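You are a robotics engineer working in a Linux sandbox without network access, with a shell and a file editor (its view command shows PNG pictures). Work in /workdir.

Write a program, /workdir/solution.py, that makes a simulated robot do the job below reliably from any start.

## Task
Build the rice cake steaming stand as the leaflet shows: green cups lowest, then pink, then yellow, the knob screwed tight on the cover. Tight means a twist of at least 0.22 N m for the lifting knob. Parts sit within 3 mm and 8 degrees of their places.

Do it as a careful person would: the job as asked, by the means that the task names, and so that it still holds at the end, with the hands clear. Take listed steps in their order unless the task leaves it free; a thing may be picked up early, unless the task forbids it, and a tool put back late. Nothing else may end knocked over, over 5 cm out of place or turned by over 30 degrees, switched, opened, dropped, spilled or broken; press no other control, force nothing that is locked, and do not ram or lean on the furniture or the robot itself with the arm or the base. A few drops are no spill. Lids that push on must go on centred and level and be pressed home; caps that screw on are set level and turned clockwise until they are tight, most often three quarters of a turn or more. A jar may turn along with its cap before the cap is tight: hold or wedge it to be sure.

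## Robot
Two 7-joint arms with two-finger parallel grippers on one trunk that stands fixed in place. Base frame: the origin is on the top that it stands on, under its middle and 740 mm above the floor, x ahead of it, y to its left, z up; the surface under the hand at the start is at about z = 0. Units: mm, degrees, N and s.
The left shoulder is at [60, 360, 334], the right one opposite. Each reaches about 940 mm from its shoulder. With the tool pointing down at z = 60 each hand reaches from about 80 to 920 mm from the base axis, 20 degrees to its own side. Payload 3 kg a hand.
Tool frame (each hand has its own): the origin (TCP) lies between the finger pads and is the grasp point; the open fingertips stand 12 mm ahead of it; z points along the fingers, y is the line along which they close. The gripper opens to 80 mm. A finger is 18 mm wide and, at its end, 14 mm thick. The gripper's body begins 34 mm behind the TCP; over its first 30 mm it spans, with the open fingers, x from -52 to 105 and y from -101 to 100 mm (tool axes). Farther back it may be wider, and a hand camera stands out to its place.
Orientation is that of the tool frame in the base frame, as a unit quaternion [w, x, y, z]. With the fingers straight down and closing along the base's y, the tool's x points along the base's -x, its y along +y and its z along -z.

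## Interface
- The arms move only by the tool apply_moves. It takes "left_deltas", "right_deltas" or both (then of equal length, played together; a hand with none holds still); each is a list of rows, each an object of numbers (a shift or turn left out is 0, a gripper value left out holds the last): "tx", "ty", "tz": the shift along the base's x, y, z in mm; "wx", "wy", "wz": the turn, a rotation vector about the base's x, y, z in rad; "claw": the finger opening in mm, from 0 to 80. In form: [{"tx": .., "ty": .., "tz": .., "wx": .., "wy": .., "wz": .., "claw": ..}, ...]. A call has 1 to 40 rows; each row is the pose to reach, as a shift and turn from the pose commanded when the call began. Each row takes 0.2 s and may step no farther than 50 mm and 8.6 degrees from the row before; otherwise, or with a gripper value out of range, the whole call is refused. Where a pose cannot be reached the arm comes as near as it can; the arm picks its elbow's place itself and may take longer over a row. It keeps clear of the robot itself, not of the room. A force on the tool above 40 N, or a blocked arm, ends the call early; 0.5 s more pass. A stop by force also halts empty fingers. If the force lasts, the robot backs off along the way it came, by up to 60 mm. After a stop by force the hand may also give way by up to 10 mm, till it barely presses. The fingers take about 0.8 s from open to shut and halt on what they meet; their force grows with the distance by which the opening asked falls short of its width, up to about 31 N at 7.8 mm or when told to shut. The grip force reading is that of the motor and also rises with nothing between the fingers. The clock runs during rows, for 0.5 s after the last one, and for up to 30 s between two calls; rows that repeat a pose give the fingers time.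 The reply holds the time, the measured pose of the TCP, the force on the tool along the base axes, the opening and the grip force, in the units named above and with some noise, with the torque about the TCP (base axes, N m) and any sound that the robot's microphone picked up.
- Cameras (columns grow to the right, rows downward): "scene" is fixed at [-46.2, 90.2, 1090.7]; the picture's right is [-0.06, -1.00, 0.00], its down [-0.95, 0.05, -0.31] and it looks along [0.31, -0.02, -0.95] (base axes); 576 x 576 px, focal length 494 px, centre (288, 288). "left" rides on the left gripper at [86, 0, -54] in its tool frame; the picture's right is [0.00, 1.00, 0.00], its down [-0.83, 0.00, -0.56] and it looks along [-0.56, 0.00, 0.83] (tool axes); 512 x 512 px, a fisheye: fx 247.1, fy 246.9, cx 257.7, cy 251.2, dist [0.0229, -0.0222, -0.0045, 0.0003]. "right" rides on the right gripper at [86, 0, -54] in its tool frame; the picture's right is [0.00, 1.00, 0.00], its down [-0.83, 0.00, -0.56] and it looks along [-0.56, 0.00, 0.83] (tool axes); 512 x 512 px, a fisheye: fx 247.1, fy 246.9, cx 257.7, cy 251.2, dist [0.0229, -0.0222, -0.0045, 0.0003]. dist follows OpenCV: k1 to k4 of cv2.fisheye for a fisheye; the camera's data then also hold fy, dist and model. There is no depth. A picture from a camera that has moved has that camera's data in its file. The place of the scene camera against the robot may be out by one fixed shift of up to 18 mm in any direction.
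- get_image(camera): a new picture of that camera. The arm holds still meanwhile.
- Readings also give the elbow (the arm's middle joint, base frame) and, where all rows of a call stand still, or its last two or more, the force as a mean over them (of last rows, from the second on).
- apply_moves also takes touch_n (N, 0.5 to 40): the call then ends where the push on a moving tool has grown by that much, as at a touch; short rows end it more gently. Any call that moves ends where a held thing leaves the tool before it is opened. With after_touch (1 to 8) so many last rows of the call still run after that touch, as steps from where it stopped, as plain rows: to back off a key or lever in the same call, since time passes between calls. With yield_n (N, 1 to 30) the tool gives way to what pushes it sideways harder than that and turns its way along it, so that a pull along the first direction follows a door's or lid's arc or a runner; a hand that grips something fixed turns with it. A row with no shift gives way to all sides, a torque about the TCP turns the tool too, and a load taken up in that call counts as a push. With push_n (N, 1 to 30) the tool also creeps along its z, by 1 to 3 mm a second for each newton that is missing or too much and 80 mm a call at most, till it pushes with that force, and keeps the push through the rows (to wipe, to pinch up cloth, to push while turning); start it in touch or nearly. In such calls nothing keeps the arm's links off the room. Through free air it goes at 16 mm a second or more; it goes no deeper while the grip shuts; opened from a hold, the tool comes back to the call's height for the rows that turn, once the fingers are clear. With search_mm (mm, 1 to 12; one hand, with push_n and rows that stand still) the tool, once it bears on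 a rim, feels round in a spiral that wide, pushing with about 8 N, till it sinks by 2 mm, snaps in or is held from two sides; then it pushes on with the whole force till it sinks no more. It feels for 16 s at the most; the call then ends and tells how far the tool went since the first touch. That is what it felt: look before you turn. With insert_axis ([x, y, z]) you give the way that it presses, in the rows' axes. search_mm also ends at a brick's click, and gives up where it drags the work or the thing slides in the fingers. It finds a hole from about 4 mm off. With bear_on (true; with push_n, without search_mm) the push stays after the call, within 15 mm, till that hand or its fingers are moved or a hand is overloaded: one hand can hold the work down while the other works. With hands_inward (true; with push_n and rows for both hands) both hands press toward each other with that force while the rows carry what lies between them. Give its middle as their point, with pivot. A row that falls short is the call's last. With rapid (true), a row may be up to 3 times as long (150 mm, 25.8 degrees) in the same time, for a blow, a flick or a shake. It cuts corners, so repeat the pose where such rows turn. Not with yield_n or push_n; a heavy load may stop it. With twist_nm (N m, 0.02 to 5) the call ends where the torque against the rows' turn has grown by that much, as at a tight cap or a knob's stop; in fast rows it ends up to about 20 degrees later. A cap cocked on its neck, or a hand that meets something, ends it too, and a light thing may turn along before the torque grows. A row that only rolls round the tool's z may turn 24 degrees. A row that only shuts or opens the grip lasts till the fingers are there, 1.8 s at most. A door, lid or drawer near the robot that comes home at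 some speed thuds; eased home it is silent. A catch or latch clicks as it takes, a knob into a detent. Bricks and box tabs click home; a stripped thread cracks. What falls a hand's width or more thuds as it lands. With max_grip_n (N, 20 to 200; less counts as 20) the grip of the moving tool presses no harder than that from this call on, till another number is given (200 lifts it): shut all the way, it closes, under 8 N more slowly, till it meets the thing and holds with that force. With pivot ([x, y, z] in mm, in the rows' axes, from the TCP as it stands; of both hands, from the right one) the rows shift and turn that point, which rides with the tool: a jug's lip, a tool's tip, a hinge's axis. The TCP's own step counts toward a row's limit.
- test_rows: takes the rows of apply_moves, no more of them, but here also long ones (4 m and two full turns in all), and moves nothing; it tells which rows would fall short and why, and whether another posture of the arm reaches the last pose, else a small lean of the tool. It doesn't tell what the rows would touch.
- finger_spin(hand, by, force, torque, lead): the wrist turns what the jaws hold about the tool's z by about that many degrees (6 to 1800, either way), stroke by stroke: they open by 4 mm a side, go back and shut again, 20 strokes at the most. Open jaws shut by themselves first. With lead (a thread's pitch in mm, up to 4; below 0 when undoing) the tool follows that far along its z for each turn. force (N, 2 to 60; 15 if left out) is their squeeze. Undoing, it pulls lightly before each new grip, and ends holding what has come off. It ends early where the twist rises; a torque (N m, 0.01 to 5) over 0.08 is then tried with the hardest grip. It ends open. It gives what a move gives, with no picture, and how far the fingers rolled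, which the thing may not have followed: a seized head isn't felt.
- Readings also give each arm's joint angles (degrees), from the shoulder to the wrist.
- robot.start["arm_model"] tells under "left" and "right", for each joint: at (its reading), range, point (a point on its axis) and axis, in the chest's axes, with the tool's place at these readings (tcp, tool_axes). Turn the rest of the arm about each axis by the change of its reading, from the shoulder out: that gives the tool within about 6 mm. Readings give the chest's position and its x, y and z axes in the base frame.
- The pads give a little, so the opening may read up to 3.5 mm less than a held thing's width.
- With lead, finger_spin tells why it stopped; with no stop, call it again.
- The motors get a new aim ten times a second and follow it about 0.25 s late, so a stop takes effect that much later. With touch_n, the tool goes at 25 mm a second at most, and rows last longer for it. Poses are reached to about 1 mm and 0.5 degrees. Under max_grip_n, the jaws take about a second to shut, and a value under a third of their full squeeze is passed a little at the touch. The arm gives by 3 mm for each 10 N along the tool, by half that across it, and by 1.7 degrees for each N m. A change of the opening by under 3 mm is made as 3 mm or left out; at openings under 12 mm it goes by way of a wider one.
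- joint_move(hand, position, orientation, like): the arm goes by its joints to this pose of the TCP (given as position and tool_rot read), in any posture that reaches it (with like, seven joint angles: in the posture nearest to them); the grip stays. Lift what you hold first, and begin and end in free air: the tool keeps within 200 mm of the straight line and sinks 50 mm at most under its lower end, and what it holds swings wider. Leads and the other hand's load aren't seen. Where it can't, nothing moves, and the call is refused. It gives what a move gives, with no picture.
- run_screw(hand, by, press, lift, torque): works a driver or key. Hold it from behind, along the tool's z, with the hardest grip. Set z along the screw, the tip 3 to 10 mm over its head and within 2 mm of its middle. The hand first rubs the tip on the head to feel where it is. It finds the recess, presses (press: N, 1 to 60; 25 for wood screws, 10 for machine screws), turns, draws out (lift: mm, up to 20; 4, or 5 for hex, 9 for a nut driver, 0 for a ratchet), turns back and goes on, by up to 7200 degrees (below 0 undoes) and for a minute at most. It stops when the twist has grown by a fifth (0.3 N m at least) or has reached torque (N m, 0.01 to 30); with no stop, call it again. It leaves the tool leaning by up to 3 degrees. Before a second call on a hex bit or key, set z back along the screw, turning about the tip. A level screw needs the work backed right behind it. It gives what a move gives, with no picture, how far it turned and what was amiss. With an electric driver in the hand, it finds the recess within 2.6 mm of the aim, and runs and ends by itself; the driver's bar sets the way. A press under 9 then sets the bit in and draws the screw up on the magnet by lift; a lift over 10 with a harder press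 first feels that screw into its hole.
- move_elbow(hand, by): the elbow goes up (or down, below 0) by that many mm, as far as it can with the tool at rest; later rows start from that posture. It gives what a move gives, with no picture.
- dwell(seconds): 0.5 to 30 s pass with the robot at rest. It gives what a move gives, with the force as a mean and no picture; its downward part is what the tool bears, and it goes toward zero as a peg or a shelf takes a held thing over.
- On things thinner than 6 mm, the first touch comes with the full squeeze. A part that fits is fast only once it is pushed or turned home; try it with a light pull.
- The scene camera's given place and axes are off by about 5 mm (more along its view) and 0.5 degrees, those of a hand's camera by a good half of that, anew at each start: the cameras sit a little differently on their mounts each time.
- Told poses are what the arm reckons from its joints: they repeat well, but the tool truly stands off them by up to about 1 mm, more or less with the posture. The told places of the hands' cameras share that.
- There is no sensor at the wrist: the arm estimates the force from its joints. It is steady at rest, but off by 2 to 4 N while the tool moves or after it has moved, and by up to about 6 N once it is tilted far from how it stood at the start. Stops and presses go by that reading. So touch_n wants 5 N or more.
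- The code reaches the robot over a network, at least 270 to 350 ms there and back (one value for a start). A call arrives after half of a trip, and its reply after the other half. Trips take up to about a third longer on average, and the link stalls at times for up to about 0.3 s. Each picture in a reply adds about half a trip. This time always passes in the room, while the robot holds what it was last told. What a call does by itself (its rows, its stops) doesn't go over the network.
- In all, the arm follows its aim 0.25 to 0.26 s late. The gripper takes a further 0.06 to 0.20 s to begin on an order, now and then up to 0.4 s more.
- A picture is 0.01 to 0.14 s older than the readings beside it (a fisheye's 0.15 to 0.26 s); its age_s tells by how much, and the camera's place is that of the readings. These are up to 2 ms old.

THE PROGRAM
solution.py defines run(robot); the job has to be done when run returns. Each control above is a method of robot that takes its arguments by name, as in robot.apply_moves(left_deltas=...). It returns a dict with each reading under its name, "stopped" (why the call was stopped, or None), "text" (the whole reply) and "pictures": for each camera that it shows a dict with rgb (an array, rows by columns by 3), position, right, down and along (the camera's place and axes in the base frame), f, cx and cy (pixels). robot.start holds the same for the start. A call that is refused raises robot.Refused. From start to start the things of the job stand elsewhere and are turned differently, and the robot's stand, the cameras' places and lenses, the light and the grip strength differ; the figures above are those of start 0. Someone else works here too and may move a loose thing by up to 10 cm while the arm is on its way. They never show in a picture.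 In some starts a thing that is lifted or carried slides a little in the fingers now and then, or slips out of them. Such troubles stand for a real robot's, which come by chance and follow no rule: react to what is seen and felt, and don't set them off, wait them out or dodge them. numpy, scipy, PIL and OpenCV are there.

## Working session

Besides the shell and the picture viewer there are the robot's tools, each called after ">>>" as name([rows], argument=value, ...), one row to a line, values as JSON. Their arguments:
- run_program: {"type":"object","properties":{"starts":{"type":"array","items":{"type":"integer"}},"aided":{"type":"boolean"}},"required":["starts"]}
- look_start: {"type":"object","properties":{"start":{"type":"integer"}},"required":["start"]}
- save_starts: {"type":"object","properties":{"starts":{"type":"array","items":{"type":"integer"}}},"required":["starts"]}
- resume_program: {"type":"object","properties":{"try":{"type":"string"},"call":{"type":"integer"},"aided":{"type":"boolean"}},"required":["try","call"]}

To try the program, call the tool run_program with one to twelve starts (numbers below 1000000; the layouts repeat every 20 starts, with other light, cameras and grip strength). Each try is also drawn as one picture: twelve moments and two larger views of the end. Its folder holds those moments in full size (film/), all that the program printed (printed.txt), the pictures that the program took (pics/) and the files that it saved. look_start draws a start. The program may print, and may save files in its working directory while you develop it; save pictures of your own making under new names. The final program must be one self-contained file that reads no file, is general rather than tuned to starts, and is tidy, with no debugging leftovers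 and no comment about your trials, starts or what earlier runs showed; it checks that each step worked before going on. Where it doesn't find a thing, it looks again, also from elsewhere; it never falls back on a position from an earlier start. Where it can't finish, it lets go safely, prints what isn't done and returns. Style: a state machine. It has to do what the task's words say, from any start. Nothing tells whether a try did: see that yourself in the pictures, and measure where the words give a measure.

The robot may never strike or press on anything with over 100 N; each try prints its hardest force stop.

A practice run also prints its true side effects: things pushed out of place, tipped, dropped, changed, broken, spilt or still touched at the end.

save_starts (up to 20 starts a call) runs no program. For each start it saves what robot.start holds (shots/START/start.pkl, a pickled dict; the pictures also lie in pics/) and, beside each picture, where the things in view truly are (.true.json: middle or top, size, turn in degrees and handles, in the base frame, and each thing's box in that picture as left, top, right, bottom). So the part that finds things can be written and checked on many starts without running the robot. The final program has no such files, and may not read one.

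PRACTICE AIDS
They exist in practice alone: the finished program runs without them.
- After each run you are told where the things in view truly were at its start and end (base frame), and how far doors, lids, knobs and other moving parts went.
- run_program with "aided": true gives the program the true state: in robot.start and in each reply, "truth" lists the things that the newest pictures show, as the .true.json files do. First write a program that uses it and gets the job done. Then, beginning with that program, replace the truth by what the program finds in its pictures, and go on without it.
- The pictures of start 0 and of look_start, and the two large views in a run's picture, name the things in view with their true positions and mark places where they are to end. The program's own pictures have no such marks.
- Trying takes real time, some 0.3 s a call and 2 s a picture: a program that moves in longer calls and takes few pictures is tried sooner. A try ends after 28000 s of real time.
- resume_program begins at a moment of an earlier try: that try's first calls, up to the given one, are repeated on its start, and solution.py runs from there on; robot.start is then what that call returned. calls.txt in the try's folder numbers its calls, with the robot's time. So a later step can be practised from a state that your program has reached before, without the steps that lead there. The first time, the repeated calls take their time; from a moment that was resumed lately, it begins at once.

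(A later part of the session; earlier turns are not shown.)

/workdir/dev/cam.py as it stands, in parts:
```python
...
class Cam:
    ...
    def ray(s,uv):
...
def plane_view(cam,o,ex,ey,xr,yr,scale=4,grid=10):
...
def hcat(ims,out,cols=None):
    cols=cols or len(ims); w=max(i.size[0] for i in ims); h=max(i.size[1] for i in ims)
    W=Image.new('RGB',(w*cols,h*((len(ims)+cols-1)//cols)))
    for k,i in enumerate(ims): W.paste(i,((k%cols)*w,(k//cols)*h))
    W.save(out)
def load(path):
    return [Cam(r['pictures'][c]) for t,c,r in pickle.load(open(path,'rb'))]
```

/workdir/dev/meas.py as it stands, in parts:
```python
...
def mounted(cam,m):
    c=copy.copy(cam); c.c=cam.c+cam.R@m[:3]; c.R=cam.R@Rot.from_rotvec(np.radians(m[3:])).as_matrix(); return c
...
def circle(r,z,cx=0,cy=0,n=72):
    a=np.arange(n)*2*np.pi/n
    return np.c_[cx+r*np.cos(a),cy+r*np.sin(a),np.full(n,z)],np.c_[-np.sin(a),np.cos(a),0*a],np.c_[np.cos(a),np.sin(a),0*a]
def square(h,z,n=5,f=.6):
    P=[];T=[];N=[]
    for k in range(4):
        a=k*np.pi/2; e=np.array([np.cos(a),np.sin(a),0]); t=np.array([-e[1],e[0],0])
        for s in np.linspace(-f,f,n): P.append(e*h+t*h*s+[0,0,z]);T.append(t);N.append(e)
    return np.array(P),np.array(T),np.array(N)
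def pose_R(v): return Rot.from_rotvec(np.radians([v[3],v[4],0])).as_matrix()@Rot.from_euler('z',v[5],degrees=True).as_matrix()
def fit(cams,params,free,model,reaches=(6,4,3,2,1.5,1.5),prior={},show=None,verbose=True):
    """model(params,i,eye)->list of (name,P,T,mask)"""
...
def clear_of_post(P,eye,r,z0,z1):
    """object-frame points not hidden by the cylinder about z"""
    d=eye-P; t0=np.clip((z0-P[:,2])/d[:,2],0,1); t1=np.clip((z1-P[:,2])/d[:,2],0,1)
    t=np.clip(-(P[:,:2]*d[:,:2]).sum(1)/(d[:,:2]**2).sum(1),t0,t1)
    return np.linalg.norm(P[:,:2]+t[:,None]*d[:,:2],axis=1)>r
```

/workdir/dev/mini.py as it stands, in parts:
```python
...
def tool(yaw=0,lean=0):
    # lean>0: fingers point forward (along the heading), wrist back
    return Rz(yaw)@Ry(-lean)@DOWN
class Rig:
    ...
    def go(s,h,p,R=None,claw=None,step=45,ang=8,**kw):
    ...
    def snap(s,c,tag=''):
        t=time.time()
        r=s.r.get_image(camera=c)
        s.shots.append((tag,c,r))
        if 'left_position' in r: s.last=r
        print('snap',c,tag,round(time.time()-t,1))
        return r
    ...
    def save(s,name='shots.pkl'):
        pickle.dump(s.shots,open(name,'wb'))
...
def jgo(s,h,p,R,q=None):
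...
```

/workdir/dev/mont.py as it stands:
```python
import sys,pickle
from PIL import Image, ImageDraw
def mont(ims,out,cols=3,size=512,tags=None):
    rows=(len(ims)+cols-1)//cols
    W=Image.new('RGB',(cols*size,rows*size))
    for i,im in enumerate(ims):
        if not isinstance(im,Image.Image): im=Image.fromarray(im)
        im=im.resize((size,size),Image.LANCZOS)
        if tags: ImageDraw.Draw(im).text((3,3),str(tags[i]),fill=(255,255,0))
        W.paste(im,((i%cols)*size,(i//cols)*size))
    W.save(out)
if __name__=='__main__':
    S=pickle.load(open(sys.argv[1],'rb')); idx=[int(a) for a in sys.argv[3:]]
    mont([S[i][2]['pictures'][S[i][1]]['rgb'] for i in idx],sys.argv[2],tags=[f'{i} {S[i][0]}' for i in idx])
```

View /tmp/a.png

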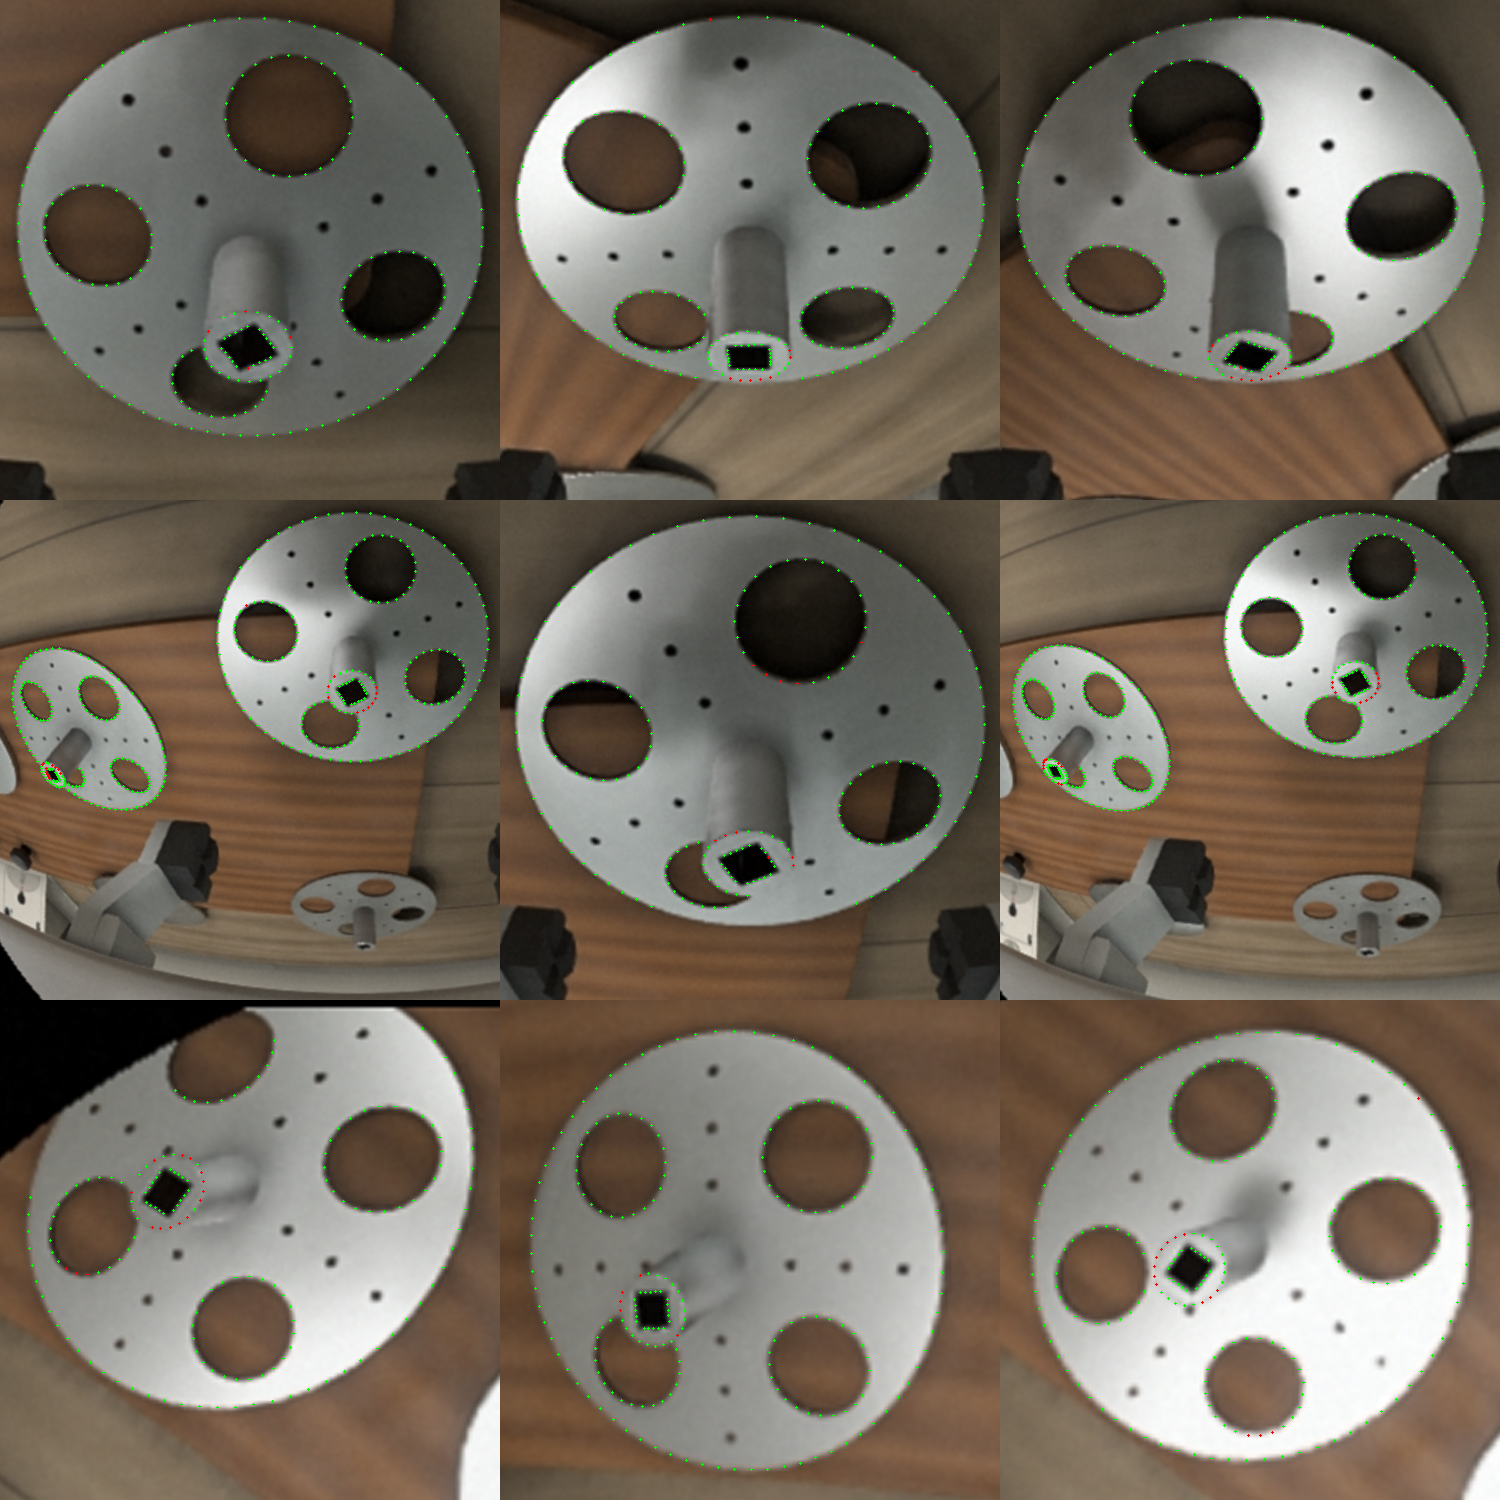

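```bash
cd /workdir/dev && cat > m2.py <<'EOF'
from meas import *
np.set_printoptions(suppress=True)
C=load('/workdir/runs/004_start0/shots.pkl')
p1=pickle.load(open('/tmp/p1.pkl','rb'))
params=dict(mount=p1['mount'],b=[301,105,13,0,0,0.],R=60.,th=5.,rc=12.,hc=26.,hw=5.,H=186.)
def vline(x,y,z0,z1,n=12):
    z=np.linspace(z0,z1,n); return np.c_[np.full(n,x),np.full(n,y),z],np.tile([0,0,1.],(n,1)),None
def model(p,i,eye):
    out=[]
    v=p['b']; R=pose_R(v); e=(eye-v[:3])@R
    def add(nm,g,side=0,occl=True,on=True):
        P,T,N=g; vis=np.ones(len(P),bool)&on
        if side: vis&=side*((e-P)*N).sum(1)>0
        if occl: vis&=clear_of_post(P,e,9,28,200)
        out.append((nm,P@R.T+v[:3],T@R.T,vis))
    add('rim',circle(p['R'],p['th']))
    if 'stage' in p:
        add('collarfoot',circle(p['rc'],p['th'],n=24),1,False)
        add('collartop',circle(p['rc'],p['hc'],n=24),1,False)
        add('rodfoot',square(p['hw'],p['hc'],3,.5),1,False)
        add('rodtop',square(p['hw'],p['H'],5,.6),1,False)
        for sx in (1,-1):
            for sy in (1,-1):
                add('edge',vline(sx*p['hw'],sy*p['hw'],40,p['H']-5,20),0,False,(sx*e[0]>5)!=(sy*e[1]>5))
    return out
cams={i:C[i] for i in (6,7,8,9,10,0,2)}
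p=fit(cams,params,dict(b=[0,1],R=None,th=None),model,reaches=(8,5,3,2))
p['stage']=1.
p=fit(cams,p,dict(b=[0,1,5],R=None,th=None,rc=None,hc=None,hw=None,H=None),model,reaches=(5,4,3,2,1.5),show='/tmp/a.png')
pickle.dump(p,open('/tmp/p2.pkl','wb'))
ims=[]
for i in (6,7,8,9):
    c=mounted(C[i],p['mount']); d=c.c-p['b'][:3]; d[2]=0; d/=np.linalg.norm(d)
    ims.append(plane_view(c,[p['b'][0],p['b'][1],0],[-d[1],d[0],0],[0,0,1],(-15,15),(185,225),12,5))
for i in (7,9):
    c=mounted(C[i],p['mount'])
    for z in (198,201):
        ims.append(plane_view(c,[p['b'][0],p['b'][1],z],[1,0,0],[0,1,0],(-15,15),(-20,20),12,5))
hcat(ims,'/tmp/b.png',4)
EOF
python3 m2.py
```

```text
  rim: n 468 med -0.00 mad 0.20
b [303.67 101.18  13.     0.     0.     0.  ]
R 60.49
th 7.19
  collarfoot: n 78 med 0.09 mad 0.24
  collartop: n 78 med -0.15 mad 0.39
  edge: n 259 med -0.08 mad 0.28
  rim: n 468 med 0.00 mad 0.24
  rodfoot: n 42 med 0.79 mad 0.79
  rodtop: n 41 med -0.09 mad 0.97
b [303.66 100.86  13.     0.     0.     0.2 ]
R 60.65
th 6.56
rc 13.48
hc 24.97
hw 4.95
H 186.37
```

View /tmp/b.png

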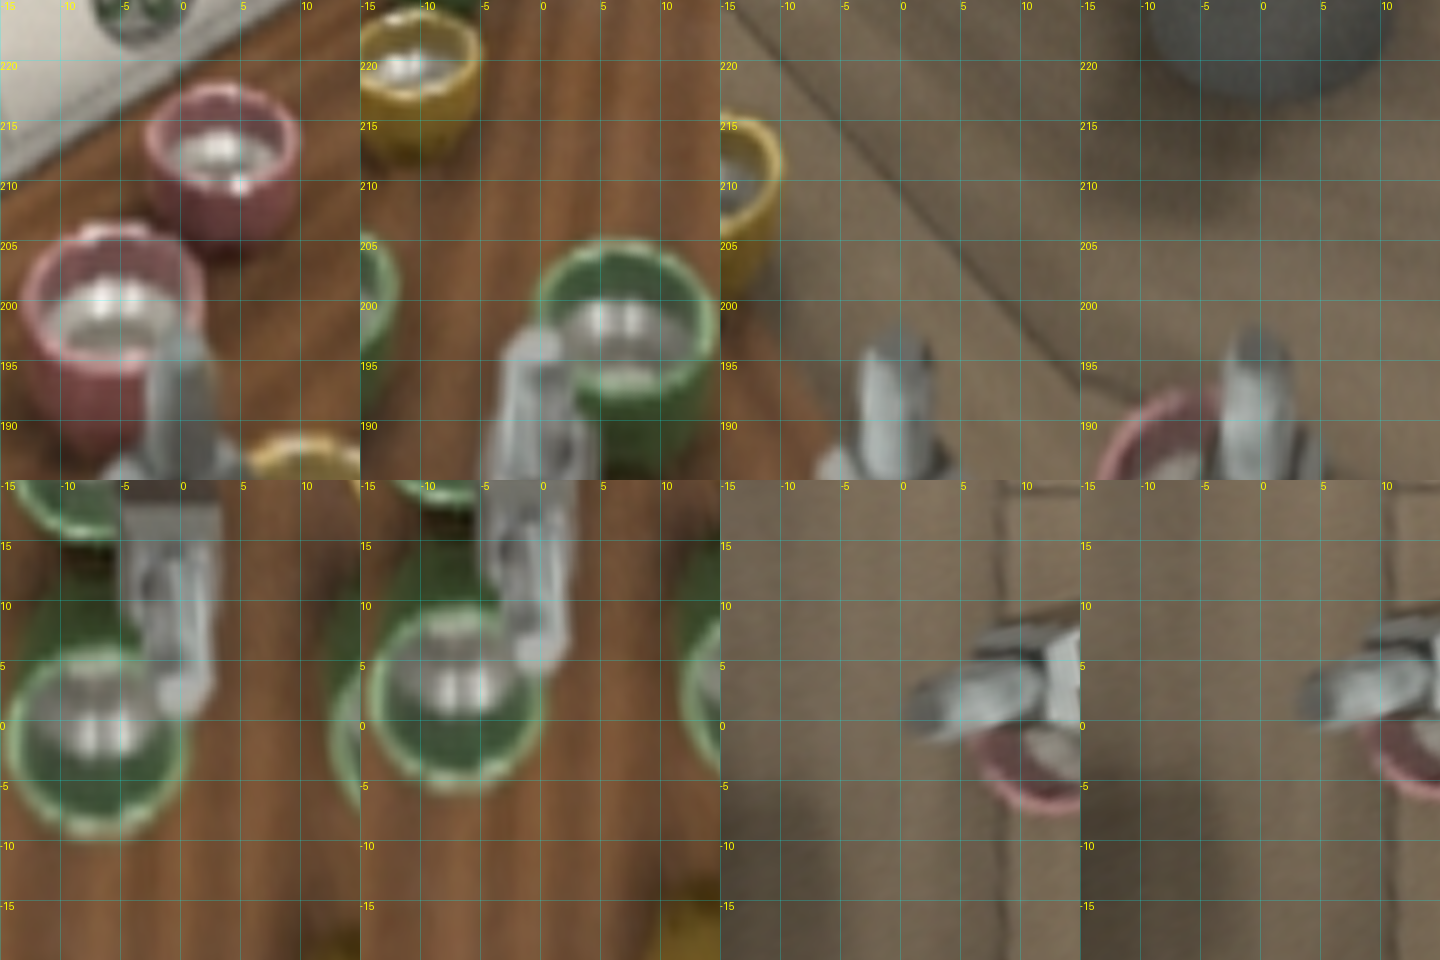

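```bash
cd /workdir/dev && sed -i 's/H=186\./H=167./; s/(185,225)/(165,205)/; s/for z in (198,201)/for z in (180,184)/; s/th=5\./th=7./; s/hc=26\./hc=22./' m2.py && python3 m2.py
```

```text
  rim: n 468 med -0.00 mad 0.20
b [303.67 101.18  13.     0.     0.     0.  ]
R 60.49
th 7.19
  collarfoot: n 79 med 0.09 mad 0.26
  collartop: n 79 med -0.16 mad 0.39
  edge: n 274 med -0.05 mad 0.25
  rim: n 468 med -0.00 mad 0.26
  rodfoot: n 42 med 0.74 mad 0.74
  rodtop: n 70 med -0.01 mad 0.27
b [303.67 100.81  13.     0.     0.     0.2 ]
R 60.68
th 6.47
rc 13.48
hc 24.84
hw 4.95
H 171.39
```

View /tmp/b.png

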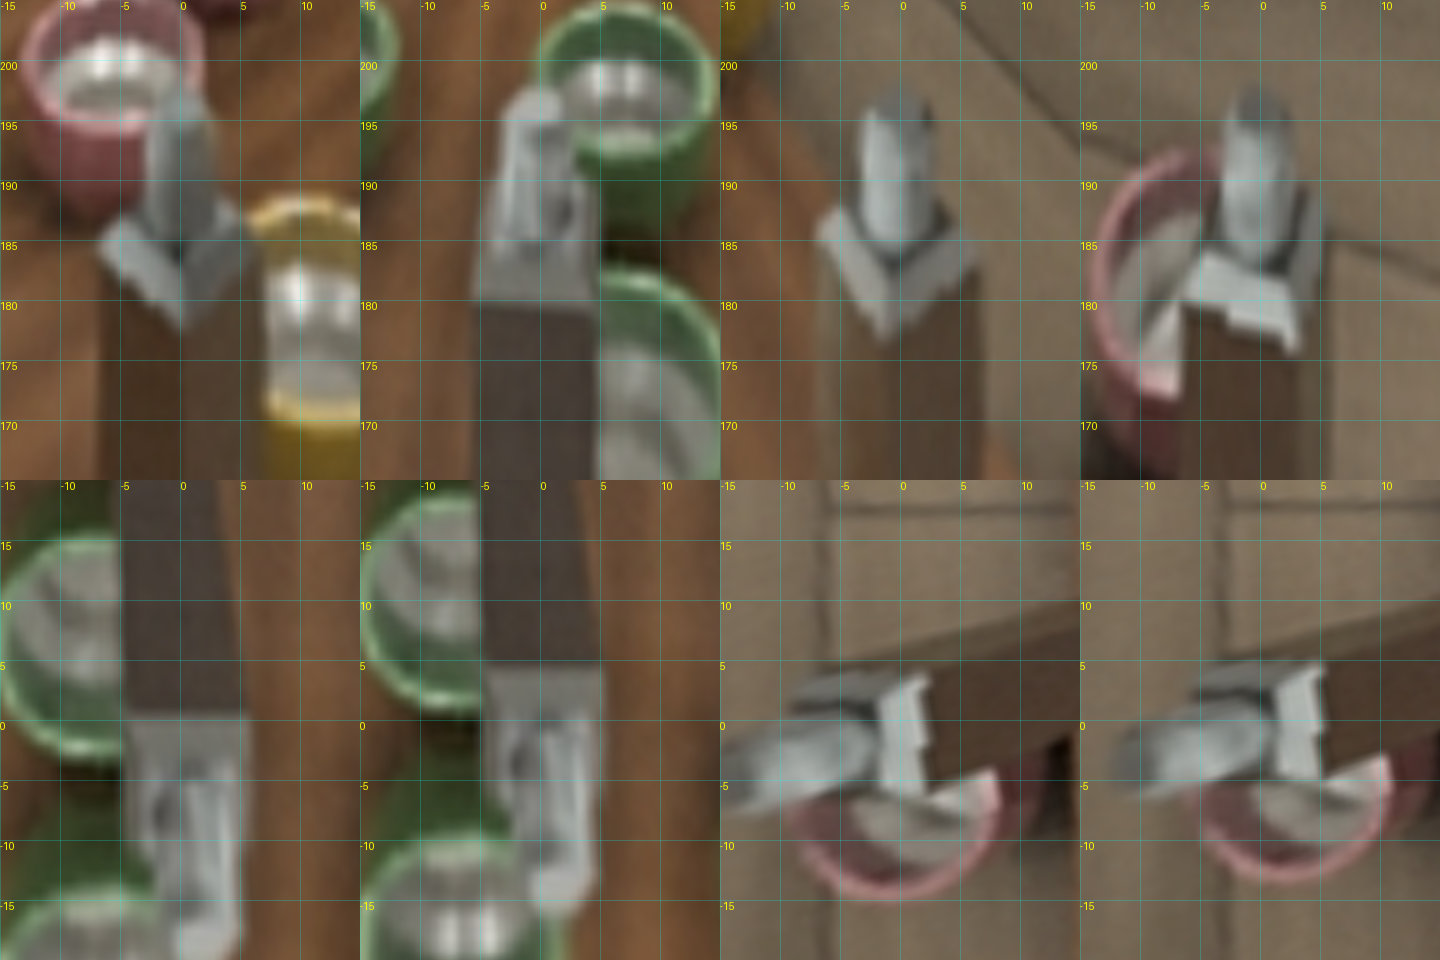

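```bash
cd /workdir/dev && cat > m3.py <<'EOF'
from meas import *
import json
np.set_printoptions(suppress=True)
C=load('/workdir/runs/004_start0/shots.pkl'); D=load('/workdir/runs/003_start0/shots.pkl')
T=[t for t in json.load(open('/workdir/shots/0/pics/000_scene.true.json'))['things'] if 'cup' in t['name']]
cams={0:C[4],1:C[21],2:C[22],3:C[23],4:D[1],5:D[3],6:D[4],7:D[-1],8:D[-2],9:D[-3]}
params=dict(mount=np.zeros(6),ro=22.,ri=19.5)
for k,t in enumerate(T): params[f'c{k}']=[t['centre'][0],t['centre'][1],t['centre'][2]+15]
def model(p,i,eye):
    out=[]
    for k in range(12):
        v=p[f'c{k}']; v0=np.array(params[f'c{k}'])
        if np.linalg.norm(cams[i].c-v0)>420 or (cams[i].c[2]-v0[2])<0.25*np.linalg.norm(cams[i].c-v0): continue
        for nm in ('ro','ri'):
            P,Tn,N=circle(p[nm],0,n=32)
            out.append((nm,P+v,Tn,np.ones(32,bool)))
    return out
import meas
p=fit(cams,params,dict(mount=None),model,reaches=(6,4,3,2))
p=fit(cams,p,dict(mount=None,ro=None,ri=None,**{f'c{k}':[0,1] for k in range(12)}),model,reaches=(1.5,1,1),prior={f'c{k}':.5 for k in range(12)})
pickle.dump(p,open('/tmp/p3.pkl','wb'))
ims=[]
k=[i for i,t in enumerate(T) if t['centre'][0]==459][0]
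for c,kk in ((C[22],k),(C[23],k),(C[23],[i for i,t in enumerate(T) if t['centre'][0]==465][0])):
    c=mounted(c,p['mount']); o=p[f'c{kk}']-[0,0,30]; d=c.c-o; print(d); d[2]=0; d/=np.linalg.norm(d)
    ims.append(plane_view(c,o+d*0,[-d[1],d[0],0],[0,0,1],(-28,28),(-16,40),9,4))
p1=pickle.load(open('/tmp/p1.pkl','rb'))
# knob by triangulation of blob middles
A=[];b=[]
for i,uv in ((16,(246.5,252)),(17,(253.5,250))):
    c=mounted(C[i],p1['mount']); r=c.ray(np.array(uv)); M=np.eye(3)-np.outer(r,r); A.append(M); b.append(M@c.c)
o=np.linalg.lstsq(np.vstack(A),np.concatenate(b),rcond=None)[0]; print('knob',o); o[2]=13
for i in (16,17,11):
    c=mounted(C[i],p1['mount']); d=c.c-o; print(d); d[2]=0; d/=np.linalg.norm(d)
    im=plane_view(c,o,[-d[1],d[0],0],[0,0,1],(-28,28),(-12,44),9,4); ims.append(Image.fromarray((255*(np.array(im)/255)**0.55).astype(np.uint8)))
hcat(ims,'/tmp/b.png',3)
EOF
python3 m3.py
```

```text
  ri: n 1570 med 0.39 mad 0.76
  ro: n 1573 med 0.16 mad 0.34
mount [ 0.64 -0.53 10.55 -0.08 -0.18 -0.18]
  ri: n 1559 med -0.04 mad 0.29
  ro: n 1576 med 0.04 mad 0.16
mount [ 1.58 -0.06 11.04 -0.04 -0.17 -0.12]
ro 22.21
ri 19.05
c0 [378.54 -90.56  44.  ]
c1 [300.57 -90.63  44.  ]
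c2 [ 373.73 -262.76   44.  ]
c3 [300.47 -20.58  44.  ]
c4 [455.5 -33.6  44. ]
c5 [187.27  44.97  30.  ]
c6 [474.42 -95.66  44.  ]
c7 [ 459.33 -342.94   30.  ]
c8 [ 222.58 -107.76   44.  ]
c9 [ 465.52 -221.67   44.  ]
c10 [381.43 -18.59  44.  ]
c11 [ 370.71 -189.74   44.  ]
[  -1.42852459 -103.40865011   76.6894468 ]
[  -1.44231618 -128.56032203   71.6401027 ]
[  -7.63614174 -249.83023835   57.6401027 ]
knob [473.37360855  52.42666944  29.93489716]
[  5.50776414 100.12988607 103.04788992]
[-68.41089946  70.68817475 102.25547073]
[ -3.40848983 169.64674303 139.18510638]
```

View /tmp/b.png

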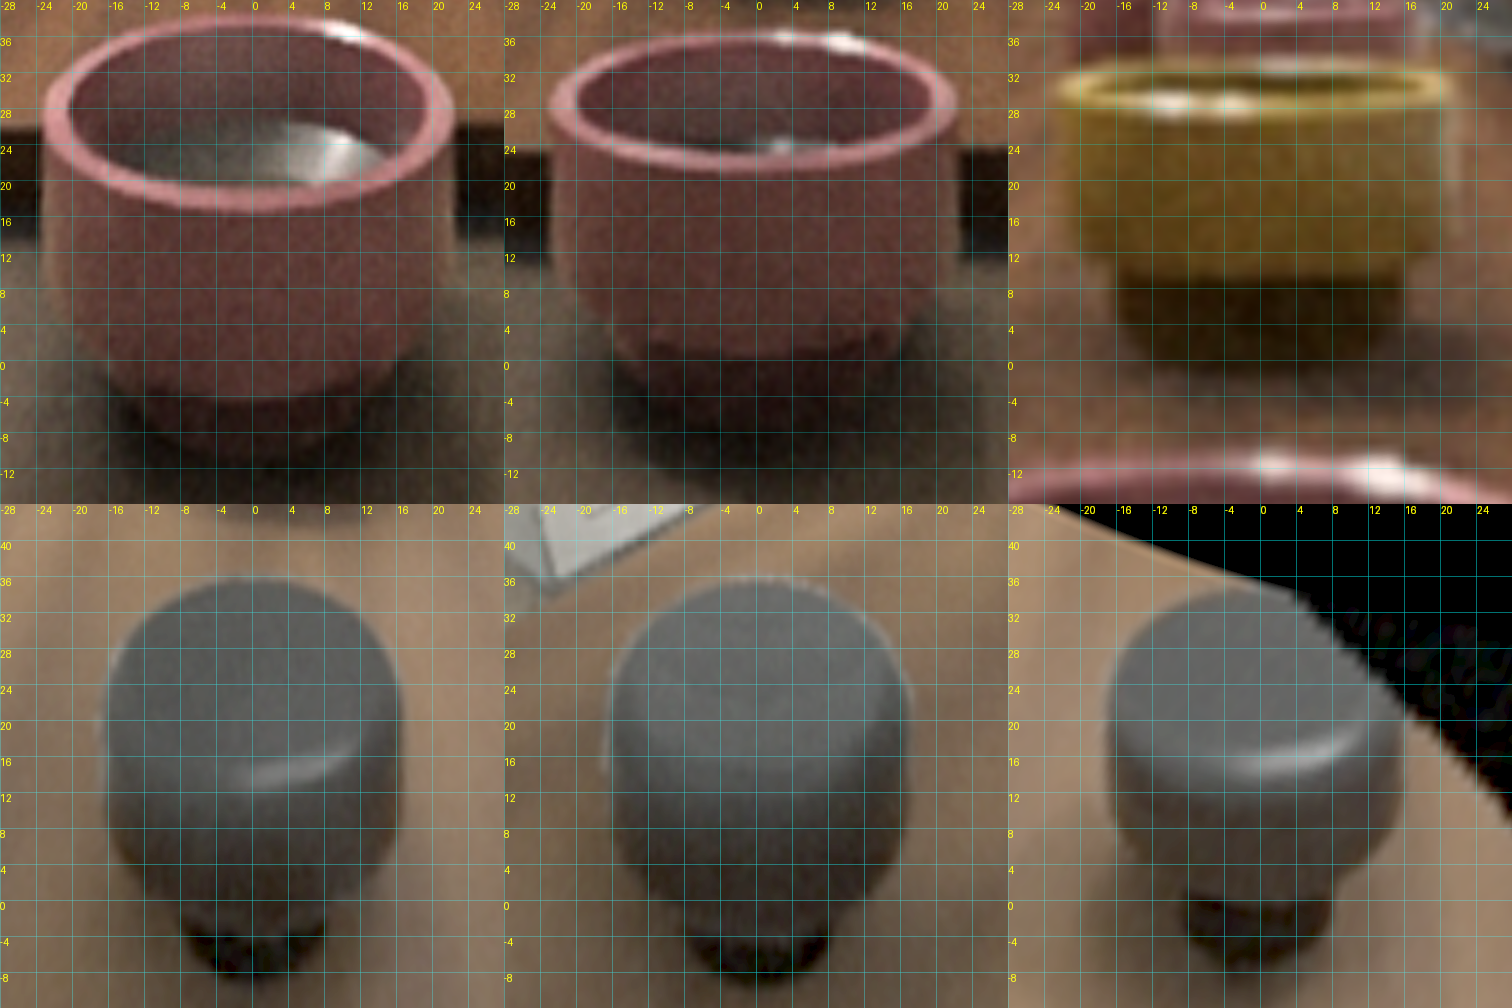

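```bash
cd /workdir && cat >> dev/mini.py <<'EOF'
def extra(r):
    return [l for l in r['text'].split('\n') if not l.startswith(('clock','left_','right_','chest','left joints','right joints','truth'))]
def grip(s,h,w,**kw):
    s.last=s.r.apply_moves(**{h+'_deltas':[dict(claw=w)]},**kw)
    print('grip',h,w,s.last[h+'_finger_gap'],s.last[h+'_finger_force'],s.last[h+'_position'],s.last[h+'_wrist_force'],s.last['clock'],extra(s.last))
Rig.grip=grip
def tr(s,name,near=None):
    r=s.r.get_image(camera='scene'); s.shots.append(('scene','scene',r))
    for t in r.get('truth',[]):
        if name in t['name'] and (near is None or np.hypot(t['centre'][0]-near[0],t['centre'][1]-near[1])<90): print('   TRUTH',t)
Rig.tr=tr
_go=Rig.go
def go2(s,*a,**k):
    r=_go(s,*a,**k); e=extra(r)
    if e: print('    ',e)
    return r
Rig.go=go2
EOF
cat dev/ik.py dev/mini.py > solution.py && cat >> solution.py <<'EOF'

def run(robot):
    np.set_printoptions(suppress=True,linewidth=200)
    g=Rig(robot); L='left'
    B=np.array([303.7,100.8,0])
    g.jgo(L,[420,330,120],tool(0,0)); g.grip(L,0)
    g.go(L,[420,330,35]); g.go(L,[420,330,15],step=2,touch_n=6)
    g.go(L,[420,330,150]); g.grip(L,50)
    g.jgo(L,[512.5,480.5,120],tool(-58.2,0)); g.snap(L,'above tier')
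    g.go(L,[512.5,480.5,53],tool(-58.2,0),step=25); g.grip(L,0); g.snap(L,'held')
    g.go(L,[512.5,480.5,280]); g.snap(L,'lifted')
    r=robot.dwell(seconds=1); print(r['left_wrist_force'])
    g.jgo(L,B+[0,0,280],tool(-90,0)); g.snap(L,'over rod')
    g.go(L,B+[0,0,242],tool(-90,0),step=20);g.snap(L,'over rod')
    g.go(L,B+[0,0,170],tool(-90,0),step=3,touch_n=6);g.snap(L,'on rod')
    g.tr('tier',B)
    g.grip(L,40); g.snap(L,'released')
    g.go(L,B+[0,0,280]); g.snap(L,'up')
    g.jgo(L,[400,300,280],tool(-90,0))
    g.tr('tier',B)
    # push the rod's top sideways by 3 mm steps
    g.grip(L,0)
    g.jgo(L,B+[0,40,250],tool(-90,0))
    g.go(L,B+[0,40,185]); g.go(L,B+[0,16,185]); 
    for d in (14,12,10,8,6):
        g.go(L,B+[0,d,185],tool(-90,0)); r=robot.dwell(seconds=.5); print(r['left_wrist_force'],r['left_position']); g.snap(L,'push')
    g.go(L,B+[0,40,185]); g.go(L,B+[0,40,280]); g.snap(L,'after')
    g.jgo(L,[400,300,280],tool(-90,0))
    g.tr('tier',B)
    g.save()
EOF
```

```text
(no output)
```

>>> run_program(starts=[0], aided=true)

```text
start 0: the program ran to its end; ended at 69 s after 51 calls; force stops 0; side effects: none; picture: runs/005_start0/film.png
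truly, at the start (base frame, mm): steaming tier middle [237.0, 472.0, 36.0], turned 118.0 degrees; green cake cup middle [378.0, -92.0, 29.0], turned -105.0 degrees; green cake cup middle [300.0, -92.0, 29.0], turned -91.0 degrees; green cake cup middle [373.0, -264.0, 29.0], turned -146.0 degrees; green cake cup middle [300.0, -22.0, 29.0], turned -12.0 degrees; steaming tier middle [514.0, 481.0, 36.0], turned 32.0 degrees; pink cake cup middle [455.0, -35.0, 29.0], turned -90.0 degrees; pink cake cup middle [187.0, 44.0, 15.0], turned -175.0 degrees; pink cake cup middle [474.0, -97.0, 29.0], turned 84.0 degrees; pink cake cup middle [459.0, -344.0, 15.0], turned 64.0 degrees; steaming tier middle [295.0, 268.0, 36.0], turned -90.0 degrees; yellow cake cup middle [222.0, -109.0, 29.0], turned 70.0 degrees; yellow cake cup middle [465.0, -223.0, 29.0], turned -60.0 degrees; yellow cake cup middle [381.0, -20.0, 29.0], turned 43.0 degrees; yellow cake cup middle [370.0, -191.0, 29.0], turned -90.0 degrees; drip cover middle [552.0, 220.0, 23.0], turned -30.0 degrees
truly, at the end (base frame, mm): steaming tier middle [237.0, 472.0, 36.0], turned 118.0 degrees; green cake cup middle [378.0, -92.0, 29.0], turned -105.0 degrees; green cake cup middle [300.0, -92.0, 29.0], turned -91.0 degrees; green cake cup middle [373.0, -264.0, 29.0], turned -146.0 degrees; green cake cup middle [300.0, -22.0, 29.0], turned -12.0 degrees; steaming tier middle [305.0, 100.0, 58.0], turned 0.0 degrees; pink cake cup middle [455.0, -35.0, 29.0], turned -90.0 degrees; pink cake cup middle [187.0, 44.0, 15.0], turned -175.0 degrees; pink cake cup middle [474.0, -97.0, 29.0], turned 84.0 degrees; pink cake cup middle [459.0, -344.0, 15.0], turned 64.0 degrees; steaming tier middle [295.0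, 268.0, 36.0], turned -90.0 degrees; yellow cake cup middle [222.0, -109.0, 29.0], turned 70.0 degrees; yellow cake cup middle [465.0, -223.0, 29.0], turned -60.0 degrees; yellow cake cup middle [381.0, -20.0, 29.0], turned 43.0 degrees; yellow cake cup middle [370.0, -191.0, 29.0], turned -90.0 degrees; drip cover middle [552.0, 220.0, 23.0], turned -30.0 degrees
6.9, -0.6, 53.9, -42.5] [] F [0.8, 0.6, -1.1] t 39.0 1.1
snap left up 1.0
jgo left [400 300 280] err [0.2 0.2 0.2] 0.26 None [ 13.7 -33.   -3.7 158.6  -2.5  54.4 -78. ] [14.3, -33.1, -4.4, 158.7, -2.8, 54.3, -77.8] F [2.0, -1.2, -0.3] t 41.6 1.4
   TRUTH {'name': 'steaming tier', 'centre': [305.0, 100.0, 58.0], 'size': [146.0, 146.0, 44.0], 'yaw': 0.0, 'tilt': 0, 'foot_top_z': [36.0, 80.0]}
grip left 0 0.0 21.9 [400.2, 300.1, 280.2] [2.0, -1.1, -0.2] 43.6 []
jgo left [303.7 140.8 250. ] err [-0.2  0.2  0.1] 0.3 None [ 45.3 -33.7  -3.7 164.   -2.7  49.7 -46. ] [44.8, -33.9, -3.0, 164.1, -2.5, 49.7, -46.0] F [1.9, -0.1, 0.8] t 45.6 1.2
go left [303.7 140.8 185. ] err [ 0.1 -0.1 -0.1] 0.2 None [44.8, -23.5, -3.3, 168.0, -2.4, 35.4, -46.3] [] F [1.9, -0.9, 3.2] t 46.8 0.8
go left [303.7 116.8 185. ] err [-0.5 -0.5  0. ] 0.11 None [46.4, -20.2, -1.6, 165.2, -1.2, 35.0, -44.0] [] F [1.3, 0.5, 1.4] t 47.9 0.7
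go left [303.7 114.8 185. ] err [ 0.5  0.9 -0.4] 0.16 None [46.5, -19.9, -1.6, 165.0, -1.1, 34.8, -44.2] [] F [0.5, 1.7, 1.5] t 49.0 0.9
[0.5, 1.7, 1.6] [304.1, 115.8, 184.6]
snap left push 0.9
go left [303.7 112.8 185. ] err [ 0.4 -0.4  0.9] 0.41 None [46.8, -19.5, -1.7, 164.3, -0.5, 35.5, -44.3] [] F [2.1, 2.9, 0.9] t 52.0 2.1
[2.2, 2.8, 0.8] [304.1, 112.5, 185.8]
snap left push 2.3
go left [303.7 110.8 185. ] err [-0.7  0.1  0. ] 0.11 None [46.8, -19.5, -1.2, 164.5, -0.9, 34.9, -43.6] [] F [2.2, 1.1, 1.8] t 54.9 4.2
[2.2, 1.1, 1.8] [303.0, 110.9, 185.0]
snap left push 1.9
go left [303.7 108.8 185. ] err [0.  0.6 0.4] 0.11 None [46.8, -19.2, -1.2, 164.2, -0.9, 35.0, -43.6] [] F [1.2, 2.3, 1.4] t 57.9 4.8
[1.2, 2.3, 1.3] [303.7, 109.4, 185.4]
snap left push 2.4
go left [303.7 106.8 185. ] err [ 0.3 -0.5 -0.7] 0.41 None [47.2, -18.8, -1.3, 164.1, -0.3, 34.3, -43.8] [] F [2.1, 5.0, 1.1] t 60.9 5.4
[2.0, 5.0, 1.2] [304.0, 106.2, 184.3]
snap left push 2.1
go left [303.7 140.8 185. ] err [-0.4 -0.5 -0.8] 0.18 None [44.9, -23.6, -3.5, 168.3, -1.8, 34.8, -46.9] [] F [3.0, -1.0, 1.7] t 63.9 4.1
go left [303.7 140.8 280. ] err [0.1 0.3 0.8] 0.14 None [44.4, -37.3, -2.7, 161.6, -1.6, 55.3, -46.8] [] F [1.3, -1.2, -0.3] t 65.3 1.0
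snap left after 1.1
jgo left [400 300 280] err [ 0.5 -0.4  0.4] 0.23 None [ 13.7 -33.   -3.7 158.6  -2.5  54.4 -78. ] [14.1, -33.1, -4.2, 158.7, -2.8, 54.2, -78.0] F [0.5, -1.9, -1.5] t 67.9 1.5
   TRUTH {'name': 'steaming tier', 'centre': [305.0, 100.0, 58.0], 'size': [146.0, 146.0, 44.0], 'yaw': 0.0, 'tilt': 0, 'foot_top_z': [36.0, 80.0]}
```

```bash
cd /workdir/runs/005_start0 && grep -v "^snap" printed.txt | cut -c1-260 | head -40; python3 /workdir/dev/mont.py shots.pkl /tmp/a.png 1 3 4 5 7 8 10 14 15
```

```text
jgo left [420 330 120] err [-0.5  0.2 -0.2] 0.11 None [ 12.5  -4.5  -8.2 163.3  -1.8  21.1   6. ] [8.6, -4.5, -4.1, 163.4, -0.8, 21.1, 5.2] F [2.8, -1.0, 1.5] t 2.0 1.3
grip left 0 0.0 24.2 [419.7, 330.1, 119.7] [2.6, -1.4, 1.3] 3.9 []
go left [420 330  35] err [ 0.1 -0.1  0.6] 0.11 None [9.2, 14.8, -2.5, 160.5, 8.1, 4.9, -1.3] [] F [1.0, 0.2, 0.9] t 5.2 0.8
go left [420 330  15] err [ 0.4 -0.4 11.1] 0.11 stopped in row 7 (left hand): the force on the tool changed by as much as was asked; the commanded pose now lies on the row's line, as far along as the tool got [8.5, 17.0, -1.6, 159.9, 8.5, 3.2, -1.5] [] F [1.4,
     ["stopped in row 7 (left hand): the force on the tool changed by as much as was asked; the commanded pose now lies on the row's line, as far along as the tool got"]
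go left [420 330 150] err [ 0.7  0.6 -0.1] 0.11 None [13.3, -10.6, -9.4, 163.0, -3.7, 27.6, 7.2] [] F [1.2, 0.1, -0.6] t 9.7 3.1
grip left 50 50.1 0.1 [419.4, 330.5, 149.7] [1.2, -1.2, 0.0] 12.1 []
jgo left [512.5 480.5 120. ] err [ 0.1  0.3 -0.3] 0.17 None [ -3.4   9.6 -11.  143.7   4.   26.9 -76. ] [-3.8, 9.7, -10.6, 143.6, 3.4, 26.9, -75.5] F [1.1, -1.7, 1.8] t 15.1 1.9
go left [512.5 480.5  53. ] err [ 0.2 -0.1  0.6] 0.35 None [-6.6, 20.4, -6.9, 142.1, 8.6, 18.0, -79.5] [] F [-0.9, -0.5, -0.2] t 17.1 1.0
grip left 0 21.6 30.9 [512.5, 480.3, 53.5] [-0.4, -0.1, 1.8] 18.6 []
go left [512.5 480.5 280. ] err [-0.8 -0.3  0.1] 0.0 None [-4.6, -10.1, -10.1, 138.1, -2.0, 51.9, -71.6] [] F [1.6, -1.7, -1.3] t 21.2 5.1
[1.5, -1.8, -1.1]
jgo left [303.7 100.8 280. ] err [-0.6 -0.4  0. ] 0.24 None [ 49.2 -30.8  -2.5 157.   -1.6  53.7 -42. ] [48.4, -30.6, -1.6, 156.8, -0.9, 54.0, -42.6] F [2.5, -0.3, -0.1] t 26.2 3.5
go left [303.7 100.8 242. ] err [0.4 0.7 0.1] 0.5 None [48.1, -26.8, -1.6, 160.4, -0.9, 46.0, -42.8] [] F [1.7, -1.5, -0.2] t 28.0 1.8
go left [303.7 100.8 170. ] err [0.1 0.3 0.1] 0.36 None [47.9, -15.4, -1.3, 163.8, -0.9, 31.5, -42.3] [] F [1.4, 0.6, 1.2] t 34.4 11.4
   TRUTH {'name': 'steaming tier', 'centre': [305.0, 101.0, 153.0], 'size': [146.0, 146.0, 44.0], 'yaw': 0.0, 'tilt': 0, 'foot_top_z': [130.0, 175.0]}
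grip left 40 40.6 0.1 [304.1, 100.6, 170.0] [1.5, -0.1, 2.6] 37.0 []
go left [303.7 100.8 280. ] err [-0.2 -0.2 -0.3] 0.4 None [47.5, -30.5, -0.7, 156.9, -0.6, 53.9, -42.5] [] F [0.8, 0.6, -1.1] t 39.0 1.1
jgo left [400 300 280] err [0.2 0.2 0.2] 0.26 None [ 13.7 -33.   -3.7 158.6  -2.5  54.4 -78. ] [14.3, -33.1, -4.4, 158.7, -2.8, 54.3, -77.8] F [2.0, -1.2, -0.3] t 41.6 1.4
   TRUTH {'name': 'steaming tier', 'centre': [305.0, 100.0, 58.0], 'size': [146.0, 146.0, 44.0], 'yaw': 0.0, 'tilt': 0, 'foot_top_z': [36.0, 80.0]}
grip left 0 0.0 21.9 [400.2, 300.1, 280.2] [2.0, -1.1, -0.2] 43.6 []
jgo left [303.7 140.8 250. ] err [-0.2  0.2  0.1] 0.3 None [ 45.3 -33.7  -3.7 164.   -2.7  49.7 -46. ] [44.8, -33.9, -3.0, 164.1, -2.5, 49.7, -46.0] F [1.9, -0.1, 0.8] t 45.6 1.2
go left [303.7 140.8 185. ] err [ 0.1 -0.1 -0.1] 0.2 None [44.8, -23.5, -3.3, 168.0, -2.4, 35.4, -46.3] [] F [1.9, -0.9, 3.2] t 46.8 0.8
go left [303.7 116.8 185. ] err [-0.5 -0.5  0. ] 0.11 None [46.4, -20.2, -1.6, 165.2, -1.2, 35.0, -44.0] [] F [1.3, 0.5, 1.4] t 47.9 0.7
go left [303.7 114.8 185. ] err [ 0.5  0.9 -0.4] 0.16 None [46.5, -19.9, -1.6, 165.0, -1.1, 34.8, -44.2] [] F [0.5, 1.7, 1.5] t 49.0 0.9
[0.5, 1.7, 1.6] [304.1, 115.8, 184.6]
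go left [303.7 112.8 185. ] err [ 0.4 -0.4  0.9] 0.41 None [46.8, -19.5, -1.7, 164.3, -0.5, 35.5, -44.3] [] F [2.1, 2.9, 0.9] t 52.0 2.1
[2.2, 2.8, 0.8] [304.1, 112.5, 185.8]
go left [303.7 110.8 185. ] err [-0.7  0.1  0. ] 0.11 None [46.8, -19.5, -1.2, 164.5, -0.9, 34.9, -43.6] [] F [2.2, 1.1, 1.8] t 54.9 4.2
[2.2, 1.1, 1.8] [303.0, 110.9, 185.0]
go left [303.7 108.8 185. ] err [0.  0.6 0.4] 0.11 None [46.8, -19.2, -1.2, 164.2, -0.9, 35.0, -43.6] [] F [1.2, 2.3, 1.4] t 57.9 4.8
[1.2, 2.3, 1.3] [303.7, 109.4, 185.4]
go left [303.7 106.8 185. ] err [ 0.3 -0.5 -0.7] 0.41 None [47.2, -18.8, -1.3, 164.1, -0.3, 34.3, -43.8] [] F [2.1, 5.0, 1.1] t 60.9 5.4
[2.0, 5.0, 1.2] [304.0, 106.2, 184.3]
go left [303.7 140.8 185. ] err [-0.4 -0.5 -0.8] 0.18 None [44.9, -23.6, -3.5, 168.3, -1.8, 34.8, -46.9] [] F [3.0, -1.0, 1.7] t 63.9 4.1
go left [303.7 140.8 280. ] err [0.1 0.3 0.8] 0.14 None [44.4, -37.3, -2.7, 161.6, -1.6, 55.3, -46.8] [] F [1.3, -1.2, -0.3] t 65.3 1.0
jgo left [400 300 280] err [ 0.5 -0.4  0.4] 0.23 None [ 13.7 -33.   -3.7 158.6  -2.5  54.4 -78. ] [14.1, -33.1, -4.2, 158.7, -2.8, 54.2, -78.0] F [0.5, -1.9, -1.5] t 67.9 1.5
   TRUTH {'name': 'steaming tier', 'centre': [305.0, 100.0, 58.0], 'size': [146.0, 146.0, 44.0], 'yaw': 0.0, 'tilt': 0, 'foot_top_z': [36.0, 80.0]}
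```

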